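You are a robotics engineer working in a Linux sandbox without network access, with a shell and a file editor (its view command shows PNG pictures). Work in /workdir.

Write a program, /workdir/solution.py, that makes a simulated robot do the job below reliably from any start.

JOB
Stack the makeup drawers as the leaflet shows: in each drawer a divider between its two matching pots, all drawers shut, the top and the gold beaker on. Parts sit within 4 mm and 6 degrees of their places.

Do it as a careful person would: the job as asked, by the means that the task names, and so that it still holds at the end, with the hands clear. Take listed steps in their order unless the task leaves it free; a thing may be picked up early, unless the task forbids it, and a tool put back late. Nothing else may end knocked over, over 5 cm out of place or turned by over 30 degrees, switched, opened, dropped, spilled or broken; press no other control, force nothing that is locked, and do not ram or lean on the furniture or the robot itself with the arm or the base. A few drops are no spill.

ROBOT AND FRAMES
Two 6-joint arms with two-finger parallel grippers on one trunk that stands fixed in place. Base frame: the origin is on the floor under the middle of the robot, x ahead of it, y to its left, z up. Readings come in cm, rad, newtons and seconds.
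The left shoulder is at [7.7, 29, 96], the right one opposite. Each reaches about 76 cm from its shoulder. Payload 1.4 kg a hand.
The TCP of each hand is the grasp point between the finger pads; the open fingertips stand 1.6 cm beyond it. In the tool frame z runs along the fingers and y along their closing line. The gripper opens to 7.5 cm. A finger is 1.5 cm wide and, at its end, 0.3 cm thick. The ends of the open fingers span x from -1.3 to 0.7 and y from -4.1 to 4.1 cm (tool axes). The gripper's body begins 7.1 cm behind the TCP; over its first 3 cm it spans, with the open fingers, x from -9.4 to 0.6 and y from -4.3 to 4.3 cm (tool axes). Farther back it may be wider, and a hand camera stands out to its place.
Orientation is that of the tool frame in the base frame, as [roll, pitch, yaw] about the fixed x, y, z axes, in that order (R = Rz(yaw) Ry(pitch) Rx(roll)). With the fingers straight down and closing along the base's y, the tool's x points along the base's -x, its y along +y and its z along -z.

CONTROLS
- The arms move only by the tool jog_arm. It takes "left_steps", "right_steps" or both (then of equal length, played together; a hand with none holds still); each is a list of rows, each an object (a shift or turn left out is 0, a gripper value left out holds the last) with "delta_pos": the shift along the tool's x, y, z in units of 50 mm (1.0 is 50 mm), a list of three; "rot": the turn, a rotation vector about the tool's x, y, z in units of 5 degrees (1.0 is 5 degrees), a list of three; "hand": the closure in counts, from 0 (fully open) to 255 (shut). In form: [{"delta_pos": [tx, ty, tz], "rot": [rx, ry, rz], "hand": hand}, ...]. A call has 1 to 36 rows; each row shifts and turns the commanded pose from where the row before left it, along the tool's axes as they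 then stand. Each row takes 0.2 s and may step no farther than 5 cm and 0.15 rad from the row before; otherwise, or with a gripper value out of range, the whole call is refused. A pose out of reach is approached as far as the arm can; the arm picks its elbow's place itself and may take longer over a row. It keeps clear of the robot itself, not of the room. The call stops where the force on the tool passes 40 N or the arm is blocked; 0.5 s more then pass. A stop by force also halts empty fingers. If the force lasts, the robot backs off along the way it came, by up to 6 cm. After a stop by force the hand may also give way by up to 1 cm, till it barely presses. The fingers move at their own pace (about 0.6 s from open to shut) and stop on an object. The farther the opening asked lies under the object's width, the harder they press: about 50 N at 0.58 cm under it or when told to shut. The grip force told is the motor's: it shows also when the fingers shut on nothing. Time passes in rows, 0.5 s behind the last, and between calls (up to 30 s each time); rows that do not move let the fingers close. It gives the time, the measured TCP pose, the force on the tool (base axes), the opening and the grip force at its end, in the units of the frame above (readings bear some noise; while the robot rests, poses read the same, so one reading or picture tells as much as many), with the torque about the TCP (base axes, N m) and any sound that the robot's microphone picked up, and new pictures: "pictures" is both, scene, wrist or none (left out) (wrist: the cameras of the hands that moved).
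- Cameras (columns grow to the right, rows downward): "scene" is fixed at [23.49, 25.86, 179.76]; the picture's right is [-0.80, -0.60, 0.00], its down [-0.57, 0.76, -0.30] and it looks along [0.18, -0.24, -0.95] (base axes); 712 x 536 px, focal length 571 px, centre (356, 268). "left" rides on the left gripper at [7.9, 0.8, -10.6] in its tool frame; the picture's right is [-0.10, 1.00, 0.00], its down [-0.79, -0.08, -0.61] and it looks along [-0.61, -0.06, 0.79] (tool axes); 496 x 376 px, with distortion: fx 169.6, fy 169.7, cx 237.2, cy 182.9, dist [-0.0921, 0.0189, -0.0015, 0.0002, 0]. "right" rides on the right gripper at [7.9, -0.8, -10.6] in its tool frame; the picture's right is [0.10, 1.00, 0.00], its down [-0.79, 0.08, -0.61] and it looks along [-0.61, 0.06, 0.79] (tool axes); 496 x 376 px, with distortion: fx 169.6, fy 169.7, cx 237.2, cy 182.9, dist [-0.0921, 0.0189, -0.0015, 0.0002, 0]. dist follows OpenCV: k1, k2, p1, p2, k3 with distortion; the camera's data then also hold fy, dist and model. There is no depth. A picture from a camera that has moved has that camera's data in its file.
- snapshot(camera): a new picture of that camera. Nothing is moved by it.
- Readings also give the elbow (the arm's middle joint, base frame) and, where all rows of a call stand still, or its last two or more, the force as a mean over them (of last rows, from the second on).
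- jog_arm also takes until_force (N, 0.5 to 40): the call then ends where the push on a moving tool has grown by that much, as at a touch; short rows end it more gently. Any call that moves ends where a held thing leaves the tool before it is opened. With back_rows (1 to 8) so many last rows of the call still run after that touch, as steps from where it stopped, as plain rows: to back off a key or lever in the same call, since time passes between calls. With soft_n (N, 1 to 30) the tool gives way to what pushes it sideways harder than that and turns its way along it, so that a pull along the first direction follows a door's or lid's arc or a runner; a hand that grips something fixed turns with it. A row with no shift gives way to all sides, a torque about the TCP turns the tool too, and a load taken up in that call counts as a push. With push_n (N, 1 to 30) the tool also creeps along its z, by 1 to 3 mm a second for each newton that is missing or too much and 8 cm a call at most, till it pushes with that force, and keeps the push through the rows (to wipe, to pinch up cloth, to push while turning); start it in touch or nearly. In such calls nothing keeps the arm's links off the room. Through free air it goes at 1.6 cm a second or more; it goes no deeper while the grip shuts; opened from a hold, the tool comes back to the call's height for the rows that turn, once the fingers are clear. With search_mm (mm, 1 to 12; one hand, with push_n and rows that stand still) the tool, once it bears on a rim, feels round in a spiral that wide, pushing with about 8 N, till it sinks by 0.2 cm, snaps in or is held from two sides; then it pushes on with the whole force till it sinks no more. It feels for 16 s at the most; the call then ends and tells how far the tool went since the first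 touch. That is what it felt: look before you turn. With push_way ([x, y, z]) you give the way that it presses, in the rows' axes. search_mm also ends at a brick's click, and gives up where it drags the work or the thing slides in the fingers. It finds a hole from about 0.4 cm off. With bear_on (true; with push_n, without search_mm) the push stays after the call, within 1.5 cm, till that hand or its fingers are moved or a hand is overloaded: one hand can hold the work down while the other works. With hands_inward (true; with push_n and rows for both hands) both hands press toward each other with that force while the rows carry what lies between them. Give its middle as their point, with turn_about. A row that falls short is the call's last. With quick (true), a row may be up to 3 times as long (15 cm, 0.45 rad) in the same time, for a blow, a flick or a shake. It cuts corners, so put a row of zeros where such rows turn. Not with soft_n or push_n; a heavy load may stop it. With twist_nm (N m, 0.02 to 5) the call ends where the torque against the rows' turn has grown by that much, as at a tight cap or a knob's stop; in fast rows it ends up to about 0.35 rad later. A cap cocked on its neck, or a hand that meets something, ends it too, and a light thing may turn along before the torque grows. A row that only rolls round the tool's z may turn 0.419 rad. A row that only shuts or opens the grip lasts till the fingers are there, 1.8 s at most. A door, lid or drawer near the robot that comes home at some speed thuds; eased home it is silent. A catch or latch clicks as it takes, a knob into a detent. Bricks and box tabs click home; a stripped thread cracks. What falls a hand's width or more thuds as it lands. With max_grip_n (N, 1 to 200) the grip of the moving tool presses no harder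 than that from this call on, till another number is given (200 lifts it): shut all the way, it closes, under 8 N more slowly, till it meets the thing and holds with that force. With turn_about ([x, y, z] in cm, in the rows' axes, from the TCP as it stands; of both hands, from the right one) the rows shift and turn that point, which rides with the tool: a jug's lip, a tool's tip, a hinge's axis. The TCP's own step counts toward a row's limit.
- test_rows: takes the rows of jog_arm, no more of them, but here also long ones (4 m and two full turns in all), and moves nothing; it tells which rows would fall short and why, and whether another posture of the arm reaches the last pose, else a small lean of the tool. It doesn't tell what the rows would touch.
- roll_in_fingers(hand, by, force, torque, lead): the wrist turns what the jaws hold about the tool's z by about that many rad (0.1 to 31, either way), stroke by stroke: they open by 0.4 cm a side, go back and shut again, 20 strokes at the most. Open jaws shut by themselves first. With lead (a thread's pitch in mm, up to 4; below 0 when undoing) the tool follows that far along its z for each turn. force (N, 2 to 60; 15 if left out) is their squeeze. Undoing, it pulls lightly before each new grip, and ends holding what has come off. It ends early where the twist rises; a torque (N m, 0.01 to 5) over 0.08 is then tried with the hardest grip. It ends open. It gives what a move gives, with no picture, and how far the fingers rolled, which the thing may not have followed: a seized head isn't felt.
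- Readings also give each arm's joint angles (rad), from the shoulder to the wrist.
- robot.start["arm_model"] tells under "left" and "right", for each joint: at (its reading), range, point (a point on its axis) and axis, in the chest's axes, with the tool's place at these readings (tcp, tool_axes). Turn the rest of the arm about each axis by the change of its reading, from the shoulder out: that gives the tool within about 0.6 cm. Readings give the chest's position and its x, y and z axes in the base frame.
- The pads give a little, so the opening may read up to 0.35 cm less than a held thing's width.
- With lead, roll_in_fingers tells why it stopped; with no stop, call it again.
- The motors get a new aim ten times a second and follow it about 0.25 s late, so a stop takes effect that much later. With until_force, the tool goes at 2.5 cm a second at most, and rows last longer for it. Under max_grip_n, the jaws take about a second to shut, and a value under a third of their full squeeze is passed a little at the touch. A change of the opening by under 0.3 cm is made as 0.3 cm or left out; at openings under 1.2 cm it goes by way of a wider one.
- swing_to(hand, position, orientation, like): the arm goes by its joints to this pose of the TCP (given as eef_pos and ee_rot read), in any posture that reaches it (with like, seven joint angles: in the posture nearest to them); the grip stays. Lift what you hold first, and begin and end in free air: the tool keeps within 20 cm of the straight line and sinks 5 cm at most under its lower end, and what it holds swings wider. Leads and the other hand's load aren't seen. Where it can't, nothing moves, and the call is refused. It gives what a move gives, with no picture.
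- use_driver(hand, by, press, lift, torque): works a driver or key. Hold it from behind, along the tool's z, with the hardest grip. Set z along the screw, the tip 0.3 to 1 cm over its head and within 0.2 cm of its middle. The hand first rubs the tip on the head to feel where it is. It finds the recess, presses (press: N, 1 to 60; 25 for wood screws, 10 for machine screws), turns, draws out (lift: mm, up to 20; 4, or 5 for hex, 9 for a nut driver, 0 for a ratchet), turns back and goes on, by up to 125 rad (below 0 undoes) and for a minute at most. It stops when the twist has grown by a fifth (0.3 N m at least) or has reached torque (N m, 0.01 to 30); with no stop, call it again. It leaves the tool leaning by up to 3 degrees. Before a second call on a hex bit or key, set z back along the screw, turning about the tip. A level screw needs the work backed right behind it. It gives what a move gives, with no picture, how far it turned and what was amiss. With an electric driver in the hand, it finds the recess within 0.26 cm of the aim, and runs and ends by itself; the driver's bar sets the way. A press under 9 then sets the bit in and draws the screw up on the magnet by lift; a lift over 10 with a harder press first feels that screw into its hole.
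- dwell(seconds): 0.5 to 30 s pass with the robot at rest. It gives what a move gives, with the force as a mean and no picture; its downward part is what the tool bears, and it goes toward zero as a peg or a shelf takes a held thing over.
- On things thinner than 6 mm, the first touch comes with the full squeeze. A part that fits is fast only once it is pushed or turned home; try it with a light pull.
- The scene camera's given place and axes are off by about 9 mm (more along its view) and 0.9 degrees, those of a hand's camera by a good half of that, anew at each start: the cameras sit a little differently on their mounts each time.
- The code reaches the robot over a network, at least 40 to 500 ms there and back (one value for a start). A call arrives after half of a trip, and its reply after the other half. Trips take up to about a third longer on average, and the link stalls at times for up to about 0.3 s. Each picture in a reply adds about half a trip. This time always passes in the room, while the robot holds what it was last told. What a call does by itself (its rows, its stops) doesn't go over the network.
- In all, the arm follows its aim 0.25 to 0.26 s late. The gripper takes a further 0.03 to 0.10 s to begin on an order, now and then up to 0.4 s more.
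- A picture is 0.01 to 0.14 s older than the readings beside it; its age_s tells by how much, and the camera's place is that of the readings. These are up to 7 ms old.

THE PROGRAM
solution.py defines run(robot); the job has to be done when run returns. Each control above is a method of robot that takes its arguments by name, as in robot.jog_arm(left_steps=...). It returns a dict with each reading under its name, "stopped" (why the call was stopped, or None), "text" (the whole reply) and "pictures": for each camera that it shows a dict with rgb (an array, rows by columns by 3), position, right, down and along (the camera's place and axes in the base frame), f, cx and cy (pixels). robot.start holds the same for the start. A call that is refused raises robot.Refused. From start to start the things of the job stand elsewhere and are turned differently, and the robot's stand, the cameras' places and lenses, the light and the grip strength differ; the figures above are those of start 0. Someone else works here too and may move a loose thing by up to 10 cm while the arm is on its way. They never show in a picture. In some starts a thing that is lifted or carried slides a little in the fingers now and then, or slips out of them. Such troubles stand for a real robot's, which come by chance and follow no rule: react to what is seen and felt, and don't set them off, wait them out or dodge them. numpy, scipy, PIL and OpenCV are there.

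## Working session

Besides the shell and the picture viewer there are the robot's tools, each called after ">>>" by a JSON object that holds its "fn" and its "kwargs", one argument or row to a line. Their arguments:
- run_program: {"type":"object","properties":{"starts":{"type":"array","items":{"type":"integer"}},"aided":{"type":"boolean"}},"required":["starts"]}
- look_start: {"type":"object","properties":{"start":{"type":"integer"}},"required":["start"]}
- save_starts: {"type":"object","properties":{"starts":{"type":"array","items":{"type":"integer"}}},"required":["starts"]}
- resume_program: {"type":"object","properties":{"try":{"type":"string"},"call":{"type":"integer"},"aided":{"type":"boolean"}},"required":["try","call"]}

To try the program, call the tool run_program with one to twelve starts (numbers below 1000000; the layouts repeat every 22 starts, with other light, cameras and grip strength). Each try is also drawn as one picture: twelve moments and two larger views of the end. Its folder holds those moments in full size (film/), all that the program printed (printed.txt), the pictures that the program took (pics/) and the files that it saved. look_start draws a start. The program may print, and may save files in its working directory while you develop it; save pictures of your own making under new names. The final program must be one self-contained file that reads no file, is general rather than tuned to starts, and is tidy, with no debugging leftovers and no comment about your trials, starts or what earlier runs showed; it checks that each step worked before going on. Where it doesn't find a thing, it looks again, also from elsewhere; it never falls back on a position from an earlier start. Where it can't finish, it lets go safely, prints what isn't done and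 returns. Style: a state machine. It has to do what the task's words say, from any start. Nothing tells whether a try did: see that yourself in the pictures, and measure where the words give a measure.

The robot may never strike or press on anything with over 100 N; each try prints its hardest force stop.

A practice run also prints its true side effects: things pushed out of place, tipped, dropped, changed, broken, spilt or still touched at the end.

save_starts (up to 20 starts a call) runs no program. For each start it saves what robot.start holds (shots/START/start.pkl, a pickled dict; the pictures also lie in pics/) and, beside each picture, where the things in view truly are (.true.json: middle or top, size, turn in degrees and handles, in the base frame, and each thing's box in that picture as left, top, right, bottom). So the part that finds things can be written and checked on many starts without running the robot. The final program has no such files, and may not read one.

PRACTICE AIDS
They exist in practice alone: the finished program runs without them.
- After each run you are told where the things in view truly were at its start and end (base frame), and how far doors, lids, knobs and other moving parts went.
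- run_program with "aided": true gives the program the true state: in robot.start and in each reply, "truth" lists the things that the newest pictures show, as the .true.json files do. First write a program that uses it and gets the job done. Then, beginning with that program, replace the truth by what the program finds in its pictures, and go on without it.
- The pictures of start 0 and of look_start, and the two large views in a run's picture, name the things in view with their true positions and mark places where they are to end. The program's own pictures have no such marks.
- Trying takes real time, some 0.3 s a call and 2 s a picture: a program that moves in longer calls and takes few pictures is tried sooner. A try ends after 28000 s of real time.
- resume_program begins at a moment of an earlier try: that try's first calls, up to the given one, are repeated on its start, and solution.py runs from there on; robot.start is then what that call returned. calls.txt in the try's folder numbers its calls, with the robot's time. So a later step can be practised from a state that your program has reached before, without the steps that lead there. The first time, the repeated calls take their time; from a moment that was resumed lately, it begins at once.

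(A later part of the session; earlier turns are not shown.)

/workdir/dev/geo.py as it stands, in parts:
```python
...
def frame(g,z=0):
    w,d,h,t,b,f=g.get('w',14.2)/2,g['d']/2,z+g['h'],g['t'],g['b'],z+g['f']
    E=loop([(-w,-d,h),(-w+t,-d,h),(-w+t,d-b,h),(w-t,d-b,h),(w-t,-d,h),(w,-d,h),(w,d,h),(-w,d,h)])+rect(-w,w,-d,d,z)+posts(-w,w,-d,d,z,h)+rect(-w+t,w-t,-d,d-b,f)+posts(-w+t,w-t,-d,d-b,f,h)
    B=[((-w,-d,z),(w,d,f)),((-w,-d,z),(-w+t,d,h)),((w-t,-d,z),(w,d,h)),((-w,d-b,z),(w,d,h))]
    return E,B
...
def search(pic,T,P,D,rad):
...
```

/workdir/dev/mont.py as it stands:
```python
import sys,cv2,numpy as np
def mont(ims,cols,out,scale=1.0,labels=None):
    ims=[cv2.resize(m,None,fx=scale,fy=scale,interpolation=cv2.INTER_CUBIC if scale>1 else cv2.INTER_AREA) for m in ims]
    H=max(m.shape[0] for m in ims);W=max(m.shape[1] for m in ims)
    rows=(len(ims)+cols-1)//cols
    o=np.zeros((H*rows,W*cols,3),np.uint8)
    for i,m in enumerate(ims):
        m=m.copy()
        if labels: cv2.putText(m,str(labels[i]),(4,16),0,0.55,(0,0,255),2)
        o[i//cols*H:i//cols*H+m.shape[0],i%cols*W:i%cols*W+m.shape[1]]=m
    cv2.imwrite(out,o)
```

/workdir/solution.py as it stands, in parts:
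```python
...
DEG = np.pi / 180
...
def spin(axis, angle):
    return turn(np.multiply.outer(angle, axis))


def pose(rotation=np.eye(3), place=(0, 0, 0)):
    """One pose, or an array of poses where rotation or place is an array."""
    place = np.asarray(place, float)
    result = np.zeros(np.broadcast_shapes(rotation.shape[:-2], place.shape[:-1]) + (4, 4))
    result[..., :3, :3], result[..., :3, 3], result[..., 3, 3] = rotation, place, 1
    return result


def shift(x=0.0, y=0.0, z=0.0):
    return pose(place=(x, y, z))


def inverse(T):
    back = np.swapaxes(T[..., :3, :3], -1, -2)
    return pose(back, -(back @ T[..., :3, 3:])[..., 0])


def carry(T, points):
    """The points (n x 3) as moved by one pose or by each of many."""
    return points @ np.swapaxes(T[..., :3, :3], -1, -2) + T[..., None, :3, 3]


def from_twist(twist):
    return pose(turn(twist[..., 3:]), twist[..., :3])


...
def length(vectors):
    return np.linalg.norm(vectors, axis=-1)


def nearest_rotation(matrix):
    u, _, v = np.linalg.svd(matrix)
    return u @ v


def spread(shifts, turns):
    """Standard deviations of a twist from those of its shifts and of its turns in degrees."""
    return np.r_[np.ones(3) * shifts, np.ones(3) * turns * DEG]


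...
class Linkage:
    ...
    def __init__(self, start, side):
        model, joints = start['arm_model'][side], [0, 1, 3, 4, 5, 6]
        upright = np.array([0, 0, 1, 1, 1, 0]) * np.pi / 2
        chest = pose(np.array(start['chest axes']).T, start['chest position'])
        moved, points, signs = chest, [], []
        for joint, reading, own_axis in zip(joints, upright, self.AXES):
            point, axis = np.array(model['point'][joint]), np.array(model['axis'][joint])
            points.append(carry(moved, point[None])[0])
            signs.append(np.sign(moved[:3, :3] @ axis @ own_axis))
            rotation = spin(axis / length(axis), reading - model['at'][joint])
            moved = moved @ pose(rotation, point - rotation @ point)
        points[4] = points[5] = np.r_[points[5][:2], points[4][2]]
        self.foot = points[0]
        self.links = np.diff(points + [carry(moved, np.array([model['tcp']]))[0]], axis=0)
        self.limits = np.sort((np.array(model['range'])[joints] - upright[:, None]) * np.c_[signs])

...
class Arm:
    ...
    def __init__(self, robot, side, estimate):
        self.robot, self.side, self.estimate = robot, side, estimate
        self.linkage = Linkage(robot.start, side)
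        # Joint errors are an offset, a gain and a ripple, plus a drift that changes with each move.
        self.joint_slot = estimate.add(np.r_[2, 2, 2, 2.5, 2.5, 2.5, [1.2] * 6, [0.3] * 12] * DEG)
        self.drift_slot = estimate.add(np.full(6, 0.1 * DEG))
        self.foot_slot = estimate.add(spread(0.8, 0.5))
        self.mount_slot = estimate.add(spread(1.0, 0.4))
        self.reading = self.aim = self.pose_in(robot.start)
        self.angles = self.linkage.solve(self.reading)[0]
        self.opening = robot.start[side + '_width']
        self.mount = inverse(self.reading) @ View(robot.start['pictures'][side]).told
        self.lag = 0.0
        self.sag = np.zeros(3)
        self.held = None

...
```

```bash
cd /workdir
cat > src/b_shapes.py <<'E'

# ---------------------------------------------------------------------------------- the parts' shapes
# A part's origin is the middle of its foot, x runs along its front and the front faces -y.

LEVEL = 4.6
PLINTH = 1.2
FRAME_FLOOR = 0.4
DRAWER_FLOOR = 0.26


def outline(corners, z):
    return [((*a, z), (*b, z)) for a, b in zip(corners, corners[1:] + corners[:1])]


def uprights(corners, low, high):
    return [((*corner, low), (*corner, high)) for corner in corners]


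def oblong(x, y, middle=(0, 0)):
    return [(middle[0] + i * x, middle[1] + j * y) for i, j in ((-1, -1), (1, -1), (1, 1), (-1, 1))]


def ring(radius, middle=(0, 0), count=36):
    angles = np.arange(count) * 2 * np.pi / count
    return list(zip(middle[0] + radius * np.cos(angles), middle[1] + radius * np.sin(angles)))


def block_edges(corners, low, high):
    return outline(corners, low) + outline(corners, high) + uprights(corners, low, high)


def round_solids(radius, low, high):
    return [((-radius * np.cos(a), -radius * np.sin(a), low), (radius * np.cos(a), radius * np.sin(a), high))
            for a in np.array([18, 45, 72]) * DEG]


def patch(xs, ys, z):
    return [(x, y, z) for x in xs for y in ys]


class Shape:
    """Edges and colour patches to see a part by, solid boxes to keep clear of, and ways to grip it."""

    def __init__(self, edges, solids, patches, turns=1):
        edges = np.array(edges, float)
        along = edges[:, 1] - edges[:, 0]
        counts = np.maximum(1, (length(along) / 0.35).astype(int))
        share = np.concatenate([np.arange(1, n + 1) / (n + 1) for n in counts])
        owner = np.repeat(np.arange(len(edges)), counts)
        self.points = edges[owner, 0] + along[owner] * share[:, None]
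        self.directions = along[owner] / length(along[owner])[:, None]
        self.solids = np.array(solids, float)
        self.low, self.high = self.solids[:, 0].min(0), self.solids[:, 1].max(0)
        self.patches = {colour: np.array(points, float) for colour, points in patches.items()}
        self.turns = turns

    def hides(self, points, eye, margin):
        """Which of the points lie behind a solid that has grown by the margin."""
        ray = eye - points
        ray = np.where(np.abs(ray) < 1e-9, 1e-9, ray)
        near = (self.solids[:, None, 0] - margin - points) / ray
        far = (self.solids[:, None, 1] + margin - points) / ray
        enter, leave = np.minimum(near, far).max(-1), np.maximum(near, far).min(-1)
        return ((leave > np.maximum(enter, 0)) & (enter < 1)).any(0)


def drawer_shape():
    x, y, z, wall = 5.78, 3.885, 3.48, 0.265
    inside = oblong(x - wall, y - wall)
    edges = (block_edges(oblong(x, y), 0, z) + outline(inside, z) + outline(inside, DRAWER_FLOOR)
             + outline(oblong(0.55, 0.45, (0, -5)), 1.6))
    solids = [((-x, -y, 0), (x, y, DRAWER_FLOOR)), ((-x, -y, 0), (wall - x, y, z)), ((x - wall, -y, 0), (x, y, z)),
              ((-x, -y, 0), (x, wall - y, z)), ((-x, y - wall, 0), (x, y, z)),
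              ((-0.52, -y, 0), (0.52, -3.25, 3.2)), ((-0.52, 3.25, 0), (0.52, y, 3.2)),
              ((-0.4, -5.4, 1.2), (0.4, -4.6, 2.0))]
    return Shape(edges, solids, {'own': patch((-4.6, -2, 2, 4.6), (-2.8, 0, 2.8), z)})


def frame_shape(foot=0.0):
    x, y, z, side, back, floor = 7.07, 4.235, foot + 4.5, 1.19, 0.58, foot + FRAME_FLOOR
    walls = [(-x, -y), (side - x, -y), (side - x, y - back), (x - side, y - back), (x - side, -y),
             (x, -y), (x, y), (-x, y)]
    edges = (outline(walls, z) + uprights(walls, floor, z) + outline(oblong(x, y), foot)
             + outline(walls[1:5], floor))
    solids = [((-x, -y, foot), (x, y, floor)), ((-x, -y, foot), (side - x, y, z)),
              ((x - side, -y, foot), (x, y, z)), ((-x, y - back, foot), (x, y, z))]
    solids += [((pin - 0.25, -1.72, z), (pin + 0.25, -1.22, z + 0.85)) for pin in (-6.5, 6.5)]
    patches = {'own': patch((-6.5, 6.5), (-3.5, 0.5, 2, 3.5), z) + patch((-4, 0, 4), (-2, 2), floor)}
    if foot:
        edges += outline(oblong(7.81, 5.01), 0) + outline(oblong(7.81, 5.01), foot - 0.1)
        solids.append(((-7.81, -5.01, 0), (7.81, 5.01, foot - 0.1)))
        patches['white'] = (patch((-6, -3, 0, 3, 6), (-4.7, 4.7), foot) + patch((-7.5, 7.5), (-3, 0, 3), foot))
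    return Shape(edges, solids, patches)


def top_shape():
    x, y, z, fin = 7.08, 4.26, 1.28, 3.62
    edges = (block_edges(oblong(x, y), 0, z) + block_edges(oblong(0.275, 2.95), z, fin)
             + outline(ring(2.28, (-3.3, 0)), z) + outline(oblong(2.22, 3.21, (3.3, 0)), z))
    solids = [((-x, -y, 0), (x, y, z)), ((-0.275, -2.95, 0), (0.275, 2.95, fin))]
    return Shape(edges, solids, {'own': patch((-6.3, -3.3, 3.3, 6.3), (-3.5, 0, 3.5), z)})


def divider_shape():
    x, y, z = 0.2, 3.55, 3.1
    return Shape(block_edges(oblong(x, y), 0, z), [((-x, -y, 0), (x, y, z))],
                 {'own': patch((0,), (-3.1, -2.4, -1.7, 1.7, 2.4, 3.1), z)}, turns=2)


def pot_shape():
    radius, z = 1.92, 2.67
    return Shape(outline(ring(radius), z), round_solids(radius, 0, z),
                 {'own': [(*point, z) for point in ring(1.4, count=12)]}, turns=24)


def beaker_shape():
    radius, z = 2.15, 7.0
    return Shape(outline(ring(radius), z) + outline(ring(radius - 0.25), z), round_solids(radius - 0.25, 0, z),
                 {'own': [(*point, z) for point in ring(1.5, count=12)]}, turns=24)


SHAPES = {'base': frame_shape(PLINTH), 'frame': frame_shape(), 'top': top_shape(), 'drawer': drawer_shape(),
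          'divider': divider_shape(), 'pot': pot_shape(), 'beaker': beaker_shape()}

E
cat > src/b_view.py <<'E'

# ---------------------------------------------------------------------------------- pictures

EDGE_BLURS = (6, 4, 2.5, 1.3)
EDGE_BINS = 12


class View:
    """One picture with its lens, and the searches for edges and colours in it."""

    def __init__(self, picture):
        self.image = picture['rgb'].astype(np.float32)
        self.size = np.array(self.image.shape[1::-1])
        self.focal = np.array([picture['f'], picture.get('fy', picture['f'])])
        self.middle = np.array([picture['cx'], picture['cy']])
        self.distortion = list(picture.get('dist', (0, 0, 0, 0)))[:4]
        axes = np.array([picture['right'], picture['down'], picture['along']]).T
        self.told = pose(nearest_rotation(axes), picture['position'])
        self.covered = np.zeros(self.image.shape[:2], np.uint8)
        self.hsv = cv2.cvtColor(cv2.GaussianBlur(self.image, (0, 0), 0.7) / 255, cv2.COLOR_RGB2HSV)
        self.ridges, self.maps = None, {}
        self.random = np.random.default_rng(0)

    def project(self, points):
        """Pixels of points that are given in the camera's frame."""
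        depth = np.maximum(points[..., 2], 0.5)
        x, y = points[..., 0] / depth, points[..., 1] / depth
        k1, k2, p1, p2 = self.distortion
        r2 = x * x + y * y
        scale = 1 + r2 * (k1 + k2 * r2) + 2 * (p1 * y + p2 * x)
        return np.stack([x * scale + p2 * r2, y * scale + p1 * r2], -1) * self.focal + self.middle

    def cells(self, pixels):
        cell = np.clip(pixels + 0.5, 0, self.size - 1).astype(int)
        return cell[..., 1], cell[..., 0]

    def shows(self, points):
        pixels = self.project(points)
        inside = (pixels > 5).all(-1) & (pixels < self.size - 6).all(-1) & (points[..., 2] > 2.5)
        return inside & (self.covered[self.cells(pixels)] == 0)

    def cover(self, points):
        """Leaves the outline of these points out of all searches."""
        hull = cv2.convexHull(np.clip(self.project(points), -2000, 2000).round().astype(np.int32))
        cv2.fillConvexPoly(self.covered, hull, 1)
        cv2.polylines(self.covered, [hull], True, 1, 5)

    def has_colour(self, colour, points):
        hue, saturation, value = np.moveaxis(self.hsv[self.cells(self.project(points))], -1, 0)
        middle, width, palest, richest, darkest = COLOURS[colour]
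        return ((np.abs((hue - middle + 180) % 360 - 180) <= width) & (value > darkest)
                & (saturation >= palest) & (saturation <= richest))

    def normals(self, points, directions):
        pixels = self.project(points)
        along = self.project(points + 0.05 * directions) - pixels
        along /= length(along)[..., None] + 1e-9
        return pixels, along[..., ::-1] * (1, -1)

    def edge_map(self, blur):
        """For each direction, how near each pixel is to an edge that runs that way."""
        if self.ridges is None:
            light = np.log(cv2.GaussianBlur(self.image, (0, 0), 0.8) + 12)
            light = 1.5 * light - 0.92 * light.mean(2, keepdims=True)
            dx, dy = (cv2.Sobel(light, cv2.CV_32F, i, 1 - i) / 8 for i in (1, 0))
            even, odd = (dx * dx - dy * dy).sum(2), 2 * (dx * dy).sum(2)
            power, angle = np.hypot(even, odd), np.arctan2(odd, even) / 2
            row, column = np.indices(power.shape, dtype=np.float32)
            strength = power / (power + 0.04 ** 2) * (self.covered == 0)
            for way in (-1, 1):
                strength *= power >= cv2.remap(power, column + way * np.cos(angle), row + way * np.sin(angle),
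                                               cv2.INTER_LINEAR)
            self.ridges = [strength * np.cos(angle - k * np.pi / EDGE_BINS) ** 16 for k in range(EDGE_BINS)]
        if blur not in self.maps:
            disc = cv2.getStructuringElement(cv2.MORPH_ELLIPSE, (2 * int(blur) + 1,) * 2)
            maps = np.array([cv2.GaussianBlur(cv2.dilate(ridge, disc), (0, 0), 0.6 * blur) for ridge in self.ridges])
            self.maps[blur] = maps - 0.6 * maps.mean(0)
        return self.maps[blur]

    def edge_bins(self, points, directions):
        normal = self.normals(points, directions)[1]
        return np.round(np.arctan2(normal[..., 1], normal[..., 0]) / np.pi * EDGE_BINS).astype(int) % EDGE_BINS

    def edge_score(self, points, bins, blur):
        return self.edge_map(blur)[(bins, *self.cells(self.project(points)))].mean(-1)

    def pixel_jacobian(self, T, points):
        """How the pixels of a body at T move with a twist in its own frame (n x 2 x 6)."""
        pixels = self.project(carry(T @ from_twist(np.eye(7, 6) * 1e-4), points))
        return np.moveaxis(pixels[:6] - pixels[6], 0, -1) / 1e-4

    def seek(self, T, points, directions, cov):
        """The twist, likely under cov, that best lays a body's edges on the picture's. A wide search."""
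        chosen = self.random.permutation(len(points))[:140]
        points, directions, root = points[chosen], directions[chosen], np.linalg.cholesky(cov)
        moves = (self.pixel_jacobian(T, points) @ root).reshape(-1, 6)
        stiffness = moves.T @ moves / len(points)
        doubt = np.sqrt(np.trace(stiffness))
        if doubt < 1.2:
            return np.zeros(6)
        bins = self.edge_bins(carry(T, points), directions @ T[:3, :3].T)
        trials = self.random.normal(size=(int(np.clip(250 * doubt, 500, 5000)), 6)) * 1.2
        trials[0] = 0
        for blur in np.repeat([blur for blur in EDGE_BLURS if blur < max(doubt, 2.6)], 2):
            score = self.edge_score(carry(T @ from_twist(trials @ root.T), points), bins, blur)
            best = trials[np.argsort(0.004 * (trials ** 2).sum(1) - score)[:30]]
            scatter = np.linalg.cholesky(np.linalg.inv(stiffness / (0.35 * blur) ** 2 + 4 * np.eye(6)))
            trials = np.repeat(best, int(np.clip(3 * doubt, 15, 50)), 0)
            trials = np.vstack([best, trials + self.random.normal(size=trials.shape) @ scatter.T])
        return root @ best[0]

    def nearest_edges(self, pixels, normals, reach):
        """How far along each normal the next edge lies, and its contrast."""
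        offsets = np.arange(-reach - 1, reach + 1.01, 0.5)
        profile = 0
        for aside in (-1.5, 0, 1.5):
            where = (pixels + aside * normals[:, ::-1] * (1, -1))[:, None] + normals[:, None] * offsets[:, None]
            profile = profile + cv2.remap(self.image, where.astype(np.float32), None, cv2.INTER_CUBIC) / 3
        slope, offsets = length(profile[:, 2:] - profile[:, :-2]), offsets[2:-2]
        before, here, after = slope[:, :-2], slope[:, 1:-1], slope[:, 2:]
        merit = ((here > before) & (here >= after)) * np.sqrt(here) * np.exp(-0.5 * (offsets / (0.6 * reach)) ** 2)
        pick = np.arange(len(pixels)), merit.argmax(1)
        between = (before - after)[pick] / np.minimum((before - 2 * here + after)[pick], -1e-6) / 4
        return offsets[pick[1]] + np.clip(between, -0.25, 0.25), here[pick] * (merit[pick] > 0)

    def refine(self, T, points, directions, cov, twist):
        """Fits a body's edges closely. Returns its twist from T, that twist's covariance and the match."""
        prior = np.linalg.inv(cov)
        for reach in (3, 3, 2, 2, 2):
            now = T @ from_twist(twist)
            pixels, normals = self.normals(carry(now, points), directions @ now[:3, :3].T)
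            miss, contrast = self.nearest_edges(pixels, normals, reach)
            slopes = np.einsum('ni,nij->nj', normals, self.pixel_jacobian(now, points))
            trust = np.clip((contrast - 4) / 20, 0, 1) ** 2 / EDGE_NOISE ** 2
            step = np.zeros(6)
            for _ in range(4):
                weights = trust / (1 + ((miss - slopes @ step) / (0.25 * reach)) ** 2)
                after = np.linalg.inv(prior + slopes.T @ (slopes * weights[:, None]))
                step = after @ (slopes.T @ (weights * miss) - prior @ twist)
            twist = twist + step
        match = (np.abs(miss - slopes @ step) < 0.8) * np.clip((contrast - 4) / 6, 0, 1)
        return twist, after, match.mean()


EDGE_NOISE = 1.0
# Middle and half width of the hue, least and greatest saturation, least brightness.
COLOURS = {'yellow': (49, 9, 0.5, 1, 0.15), 'blue': (210, 22, 0.3, 1, 0.15), 'pink': (340, 17, 0.22, 0.72, 0.2),
           'wood': (29, 11, 0.36, 0.8, 0.08), 'white': (0, 180, 0, 0.22, 0.35), 'gold': (30, 20, 0.6, 1, 0.02),
           'green': (125, 50, 0.08, 0.45, 0.12)}

E
cat > dev/lib.py <<'E'
import glob,pickle,sys,os,json,time
for _f in sorted(glob.glob('/workdir/src/*.py')): exec(compile(open(_f).read(),_f,'exec'))
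sys.path.insert(0,'/workdir/dev')
from mont import mont
np.set_printoptions(precision=2,suppress=True,linewidth=220)
def truth_parts(things):
    out=[]
    for t in things:
        k=t['name'].split()[-1];c=t['centre'];S=SHAPES[k]
        out.append((k,t['name'],pose(spin(Z,t['yaw']*DEG),c)@shift(0,.8 if k=='drawer' else 0,-t['size'][2]/2 if 0 else -dict(base=3.3,frame=2.7,top=1.9,drawer=1.8,divider=1.55,pot=1.35)[k]),t['tilt']))
    return out
E
cat > dev/t3.py <<'E'
from lib import *
import collections
S=collections.defaultdict(list)
for st in range(110,121):
    L=pickle.load(open(f'../runs/008_start{st}/log.pkl','rb'));r=dict(L)['scene'];tp=truth_parts(r['truth'])
    if st==110: print(len(tp),[t['size'] for t in r['truth']][:6])
    v=View(r['pictures']['scene']);C=v.told
    P=np.vstack([carry(inverse(C)@T,SHAPES[k].points[~SHAPES[k].hides(SHAPES[k].points,(inverse(T)@C)[:3,3],-.02)]) for k,n,T,t in tp])
    D=np.vstack([SHAPES[k].directions[~SHAPES[k].hides(SHAPES[k].points,(inverse(T)@C)[:3,3],-.02)]@(inverse(C)@T)[:3,:3].T for k,n,T,t in tp])
    cov=np.diag(spread(1.2,1)**2);tw=v.seek(np.eye(4),P,D,cov);tw,_,m=v.refine(np.eye(4),P,D,cov,tw);W=from_twist(tw)@inverse(C);print(st,tw[:3],tw[3:]/DEG,round(m,2))
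    hs=lambda P:v.hsv[v.cells(v.project(carry(W,np.array(P,float))))]
    nd=0
    for k,n,T,t in tp:
        for c,p in SHAPES[k].patches.items():
            p=p[~SHAPES[k].hides(p+[0,0,.05],(inverse(T)@C)[:3,3],-.02)];h=hs(carry(T,p));name=k+c
            if k in('drawer','pot'): name+=('Y','B','P')[int(np.argmin(np.abs(np.median(h[:,0])-[50,210,340])))]
            S[name].append(h)
    x0=tp[[k for k,*_ in tp].index('divider')][2][:3,3]
    S['mat'].append(hs([x0+[dx,dy,0] for dx in(8,10) for dy in(-10,-5,0)]));S['table'].append(hs([x0+[dx,dy,-1] for dx in(-24,-25,-26) for dy in(-10,-5,0,5,10)]))
for k,v in S.items():
    a=np.vstack(v);print(k,*[np.percentile(a[:,i],[2,10,50,90,98]) for i in range(3)])
print(np.array([np.r_[np.median(a,0),np.median(b,0),np.median(c,0)] for a,b,c in zip(S['table'],S['topown'],S['mat'])]))
E
cd dev; time python t3.py
```

```text
16 [[15.6, 10.0, 6.6], [11.6, 9.4, 3.6], [0.4, 7.1, 3.1], [3.8, 3.8, 2.7], [3.8, 3.8, 2.7], [14.2, 8.5, 5.4]]
110 [-0.16  0.37  0.83] [-0.23 -0.74 -0.11] 0.89
111 [ 0.16 -0.21  0.35] [ 0.3  -0.43  0.5 ] 0.72
112 [0.11 0.98 1.83] [ 0.25  0.13 -0.42] 0.91
113 [-0.1  -0.43  0.78] [-0.36 -0.6   0.24] 0.83
114 [-0.01  0.83 -0.49] [-0.02  0.06 -0.52] 0.94
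115 [-0.26 -0.37 -0.89] [ 0.8  -0.18  0.54] 0.89
116 [0.68 0.18 1.39] [ 1.13 -0.56  0.1 ] 0.91
117 [0.6  0.24 1.36] [0.01 0.12 0.46] 0.88
118 [-0.02 -0.8  -0.44] [ 0.21 -0.29  0.62] 0.84
119 [-0.74  0.04 -1.51] [0.63 0.04 0.12] 0.61
120 [ 0.41 -0.54 -0.37] [-0.85 -0.03  0.9 ] 0.91
baseown [ 29.23  30.3   32.98  36.67 159.44] [0.02 0.35 0.44 0.5  0.51] [0.16 0.39 0.66 0.82 0.98]
basewhite [ 20.16  27.36  36.52  95.08 172.99] [0.02 0.03 0.11 0.19 0.28] [0.17 0.39 0.55 0.72 0.82]
drawerownY [39.23 40.7  43.39 46.65 47.93] [0.62 0.64 0.71 0.75 0.82] [0.36 0.42 0.59 0.76 0.84]
dividerown [ 25.53  39.57  71.8  182.47 234.56] [0.   0.01 0.02 0.06 0.07] [0.2  0.32 0.84 0.94 0.97]
potownY [45.83 47.2  49.34 59.59 59.98] [0.36 0.53 0.58 0.63 0.64] [0.66 0.7  0.93 1.   1.  ]
frameown [27.93 29.83 33.15 36.51 76.67] [0.01 0.35 0.44 0.5  0.52] [0.26 0.42 0.65 0.82 0.99]
drawerownB [188.66 210.35 212.79 214.48 232.23] [0.05 0.43 0.51 0.56 0.61] [0.16 0.32 0.5  0.64 0.76]
potownB [ 88.2  200.83 209.86 219.7  235.27] [0.01 0.02 0.41 0.5  0.51] [0.13 0.17 0.77 0.93 1.  ]
drawerownP [338.01 343.01 347.64 351.89 352.59] [0.36 0.38 0.45 0.48 0.54] [0.35 0.44 0.59 0.77 0.85]
potownP [328.6  331.15 342.17 349.3  350.32] [0.21 0.24 0.34 0.37 0.38] [0.66 0.7  0.9  0.99 1.  ]
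topown [29.13 30.02 32.47 35.28 35.54] [0.38 0.41 0.47 0.51 0.53] [0.44 0.5  0.63 0.75 0.88]
mat [ 74.8   80.05 105.36 132.6  143.24] [0.1  0.12 0.16 0.19 0.19] [0.37 0.45 0.54 0.61 0.71]
table [ 30.72  31.93  35.38  42.12 220.31] [0.05 0.2  0.3  0.36 0.39] [0.23 0.47 0.69 0.85 0.97]
[[ 33.56   0.29   0.55  32.14   0.45   0.47 110.92   0.14   0.37]
 [ 34.98   0.07   0.31  32.59   0.46   0.65 105.81   0.14   0.55]
 [ 32.57   0.28   0.78  31.16   0.44   0.68 114.38   0.12   0.56]
 [ 39.     0.25   0.62  35.36   0.42   0.61 131.75   0.15   0.5 ]
 [ 37.09   0.29   0.78  32.73   0.46   0.64  98.53   0.16   0.56]
 [ 38.17   0.33   0.96  33.01   0.5    0.83  89.81   0.19   0.7 ]
 [ 32.02   0.35   0.81  29.36   0.51   0.71  74.97   0.17   0.53]
 [ 31.78   0.38   0.47  30.44   0.5    0.62  84.67   0.18   0.55]
 [ 35.05   0.34   0.67  32.39   0.5    0.57  91.12   0.19   0.46]
 [ 35.99   0.29   0.63  32.97   0.47   0.53 110.95   0.1    0.51]
 [ 43.59   0.2    0.78  35.29   0.39   0.68 142.12   0.16   0.6 ]]
real	0m5.680s
user	0m5.614s
sys	0m0.272s
```

```bash
cd /workdir; python - <<'E'
p='src/b_view.py';s=open(p).read()
s=s.replace("""        self.image = picture['rgb'].astype(np.float32)
        self.size""","""        self.image = self.balanced(picture['rgb'].astype(np.float32))
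        self.size""")
s=s.replace("""    def project(self, points):
        \"\"\"Pixels of""","""    @staticmethod
    def balanced(image):
        \"\"\"The picture with its colour cast and brightness set by the green mat.\"\"\"
        small = cv2.resize(image, None, fx=0.25, fy=0.25, interpolation=cv2.INTER_AREA)
        mat = cv2.inRange(cv2.cvtColor(small / 255, cv2.COLOR_RGB2HSV), (55, 0.07, 0.25), (185, 0.35, 0.95)) > 0
        return image * (MAT_COLOUR / np.median(small[mat], axis=0)) if mat.mean() > 0.03 else image

    def project(self, points):
        \"\"\"Pixels of""")
s=s.replace("EDGE_NOISE = 1.0\n","EDGE_NOISE = 1.0\nMAT_COLOUR = np.float32([116, 132, 112])\n")
open(p,'w').write(s)
E
cd dev; python t3.py | tail -24
```

```text
baseown [ 31.89  32.74  33.97  37.13 159.44] [0.02 0.37 0.41 0.46 0.48] [0.16 0.45 0.73 0.85 0.88]
basewhite [ 33.2   36.73  45.9   63.02 143.15] [0.03 0.04 0.07 0.12 0.23] [0.17 0.45 0.6  0.7  0.78]
drawerownY [42.2  43.5  44.68 45.98 46.53] [0.63 0.65 0.69 0.73 0.82] [0.38 0.46 0.63 0.8  0.84]
dividerown [ 30.47  61.03 152.67 212.07 221.41] [0.01 0.02 0.04 0.09 0.09] [0.2  0.32 0.92 1.   1.04]
potownY [48.04 48.83 50.91 63.71 64.21] [0.35 0.52 0.58 0.61 0.63] [0.69 0.86 0.97 1.07 1.08]
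frameown [ 30.98  32.32  34.11  36.09 108.33] [0.02 0.36 0.42 0.46 0.48] [0.26 0.46 0.72 0.83 0.99]
drawerownB [161.33 210.89 212.79 213.95 232.75] [0.02 0.49 0.53 0.56 0.59] [0.19 0.39 0.55 0.7  0.74]
potownB [ 88.2  195.24 209.25 211.82 228.22] [0.01 0.02 0.46 0.49 0.5 ] [0.13 0.17 0.9  0.96 1.  ]
drawerownP [343.8  344.31 346.04 347.77 348.77] [0.36 0.39 0.43 0.47 0.54] [0.37 0.45 0.63 0.8  0.85]
potownP [319.26 324.29 340.07 342.13 342.82] [0.18 0.21 0.33 0.35 0.37] [0.82 0.83 0.97 1.05 1.07]
topown [32.04 32.66 33.47 34.3  34.96] [0.42 0.42 0.45 0.47 0.5 ] [0.5  0.57 0.69 0.75 0.77]
mat [106.29 107.77 113.99 117.65 121.28] [0.1  0.13 0.14 0.15 0.15] [0.49 0.55 0.59 0.61 0.62]
table [ 33.88  35.17  37.12  41.71 208.49] [0.05 0.24 0.27 0.3  0.32] [0.23 0.47 0.79 0.85 0.87]
[[ 35.44   0.28   0.83  33.32   0.45   0.71 114.59   0.14   0.57]
 [ 52.94   0.07   0.31  34.12   0.46   0.64 107.04   0.15   0.55]
 [ 36.49   0.28   0.81  33.32   0.44   0.7  117.02   0.13   0.6 ]
 [ 36.06   0.28   0.76  33.7    0.44   0.74 118.04   0.13   0.6 ]
 [ 40.67   0.25   0.81  34.41   0.44   0.66 116.09   0.14   0.6 ]
 [ 40.     0.26   0.79  33.8    0.44   0.69 114.98   0.14   0.6 ]
 [ 39.9    0.27   0.82  33.86   0.45   0.71 110.24   0.15   0.58]
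 [ 35.13   0.31   0.47  32.91   0.44   0.61 115.18   0.14   0.58]
 [ 36.43   0.28   0.83  33.32   0.46   0.7  113.5    0.14   0.59]
 [ 35.99   0.29   0.63  32.97   0.47   0.53 110.95   0.1    0.51]
 [ 37.86   0.27   0.81  32.94   0.44   0.71 109.94   0.14   0.59]]
```

```bash
cd /workdir/dev; python -c "
from lib import *
ims=[]
for st in (119,111):
    L=pickle.load(open(f'../runs/008_start{st}/log.pkl','rb'));p=dict(L)['scene']['pictures']['scene'];ims.append(p['rgb'][...,::-1])
    im=p['rgb'].astype(np.float32);small = cv2.resize(im, None, fx=0.25, fy=0.25, interpolation=cv2.INTER_AREA)
    mat = cv2.inRange(cv2.cvtColor(small / 255, cv2.COLOR_RGB2HSV), (55, 0.07, 0.25), (185, 0.35, 0.95)) > 0
    print(mat.mean(),np.median(small[mat],0),p['f'],p['position'])
mont(ims,2,'../tmp/a.png')
"
```

```text
0.022262284085192017 [103.5  113.62  99.56] 736.3 [ -1.81 133.03 184.34]
0.10133322153278551 [117.62 131.94 113.62] 619.3 [ 22.52 -68.13 149.43]
```

View /workdir/tmp/a.png

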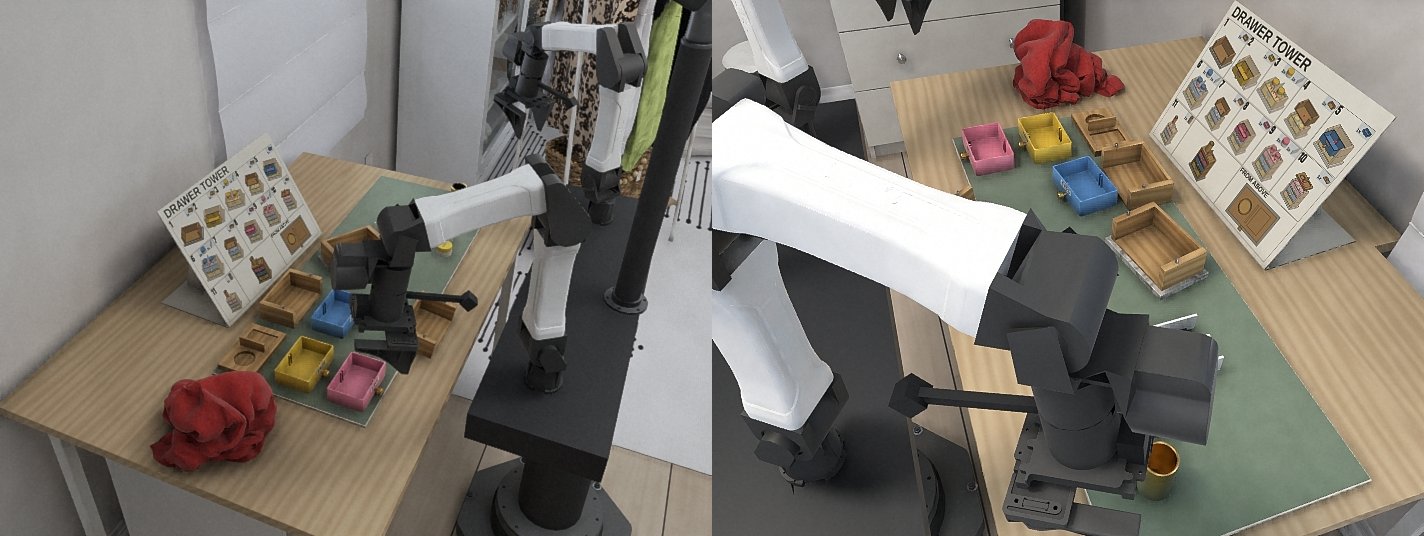

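```bash
cd /workdir/dev; python -c "
from lib import *
for st in list(range(24))+list(range(110,121)):
    r=pickle.load(open(f'../shots/{st}/start.pkl','rb')) if st<100 else pickle.load(open(f'../runs/008_start{st}/log.pkl','rb'))[0][1]
    p=r['pictures']['scene'];print(st,np.round(p['position']).astype(int),round(p['f']),p['rgb'].shape[:2],'dist' in p,np.round(r['left_eef_pos']).astype(int),np.round(r['right_eef_pos']).astype(int),end=' | ' if st%2==0 else '\n')
"
```

```text
0 [ 23  26 180] 571 (536, 712) False [31 13 98] [ 26 -47 101] | 1 [ 30   5 187] 603 (536, 712) False [27 45 98] [ 25 -48  97]
2 [  8   4 218] 736 (536, 712) False [30 14 98] [ 26 -47 103] | 3 [ 29  22 181] 678 (536, 712) False [31 24 98] [27 -4 98]
4 [ 16  13 183] 637 (536, 712) False [ 30  15 103] [ 26 -47  98] | 5 [ 28   5 186] 610 (536, 712) False [31 12 98] [ 26 -47  98]
6 [ 12  11 217] 736 (536, 712) False [ 30  14 102] [ 26 -47  98] | 7 [ 22  20 180] 530 (536, 712) False [26  7 98] [ 31 -30  97]
8 [ 12   8 218] 736 (536, 712) False [30 14 98] [ 26 -47  98] | 9 [ 28  30 181] 562 (536, 712) False [30 14 98] [ 26 -47  98]
10 [ 22  -4 185] 545 (536, 712) False [29 41 98] [ 22 -51  98] | 11 [ 22  24 187] 666 (536, 712) False [34 20 98] [ 29 -42  98]
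12 [ 14   5 217] 736 (536, 712) False [31 11 98] [ 24 -49 103] | 13 [ 29  -9 186] 575 (536, 712) False [ 25  11 102] [ 26 -47  98]
14 [ 15  -9 218] 736 (536, 712) False [32 10 98] [ 26 -47  98] | 15 [ 33  -7 189] 524 (536, 712) False [ 28  44 102] [ 25 -48  97]
16 [ 25  24 182] 561 (536, 712) False [ 26  46 101] [ 26 -47  98] | 17 [ 18  24 178] 566 (536, 712) False [30 15 98] [ 26 -47 103]
18 [ 11  45 167] 604 (536, 712) False [ 28  44 102] [ 32 -23  98] | 19 [ 27   7 185] 634 (536, 712) False [ 30  14 102] [ 26 -47  98]
20 [ 17  -5 184] 542 (536, 712) False [ 26  46 100] [ 26 -47  97] | 21 [ 27  -2 185] 597 (536, 712) False [31 12 98] [ 25 -47  98]
22 [ 12  37 211] 736 (536, 712) False [32 10 98] [ 26 -47  98] | 23 [ 15   3 183] 538 (536, 712) False [27 45 98] [ 25 -47  97]
110 [ 31  28 180] 543 (536, 712) False [32 10 98] [ 26 -47 102] | 111 [ 23 -68 149] 619 (536, 712) False [32 10 98] [ 34 -20  98]
112 [ 28  30 181] 557 (536, 712) False [ 30  15 103] [ 26 -47  98] | 113 [ 28  37 179] 607 (536, 712) False [ 32  31 102] [27 -4 98]
114 [ 19   6 185] 621 (536, 712) False [31 13 98] [ 26 -47  98] | 115 [ 22  15 183] 659 (536, 712) False [31 12 98] [ 26 -47  98]
116 [ 14  27 215] 736 (536, 712) False [32 11 98] [ 26 -47 102] | 117 [ 19  -3 183] 623 (536, 712) False [32 11 98] [ 31 -30  97]
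118 [  8   6 180] 522 (536, 712) False [ 27  45 100] [ 26 -47 101] | 119 [ -2 133 184] 736 (536, 712) False [ 31  12 100] [ 26 -47  98]
120 [ 23  11 179] 617 (536, 712) False [26  7 98] [ 22 -51  98] | 
```

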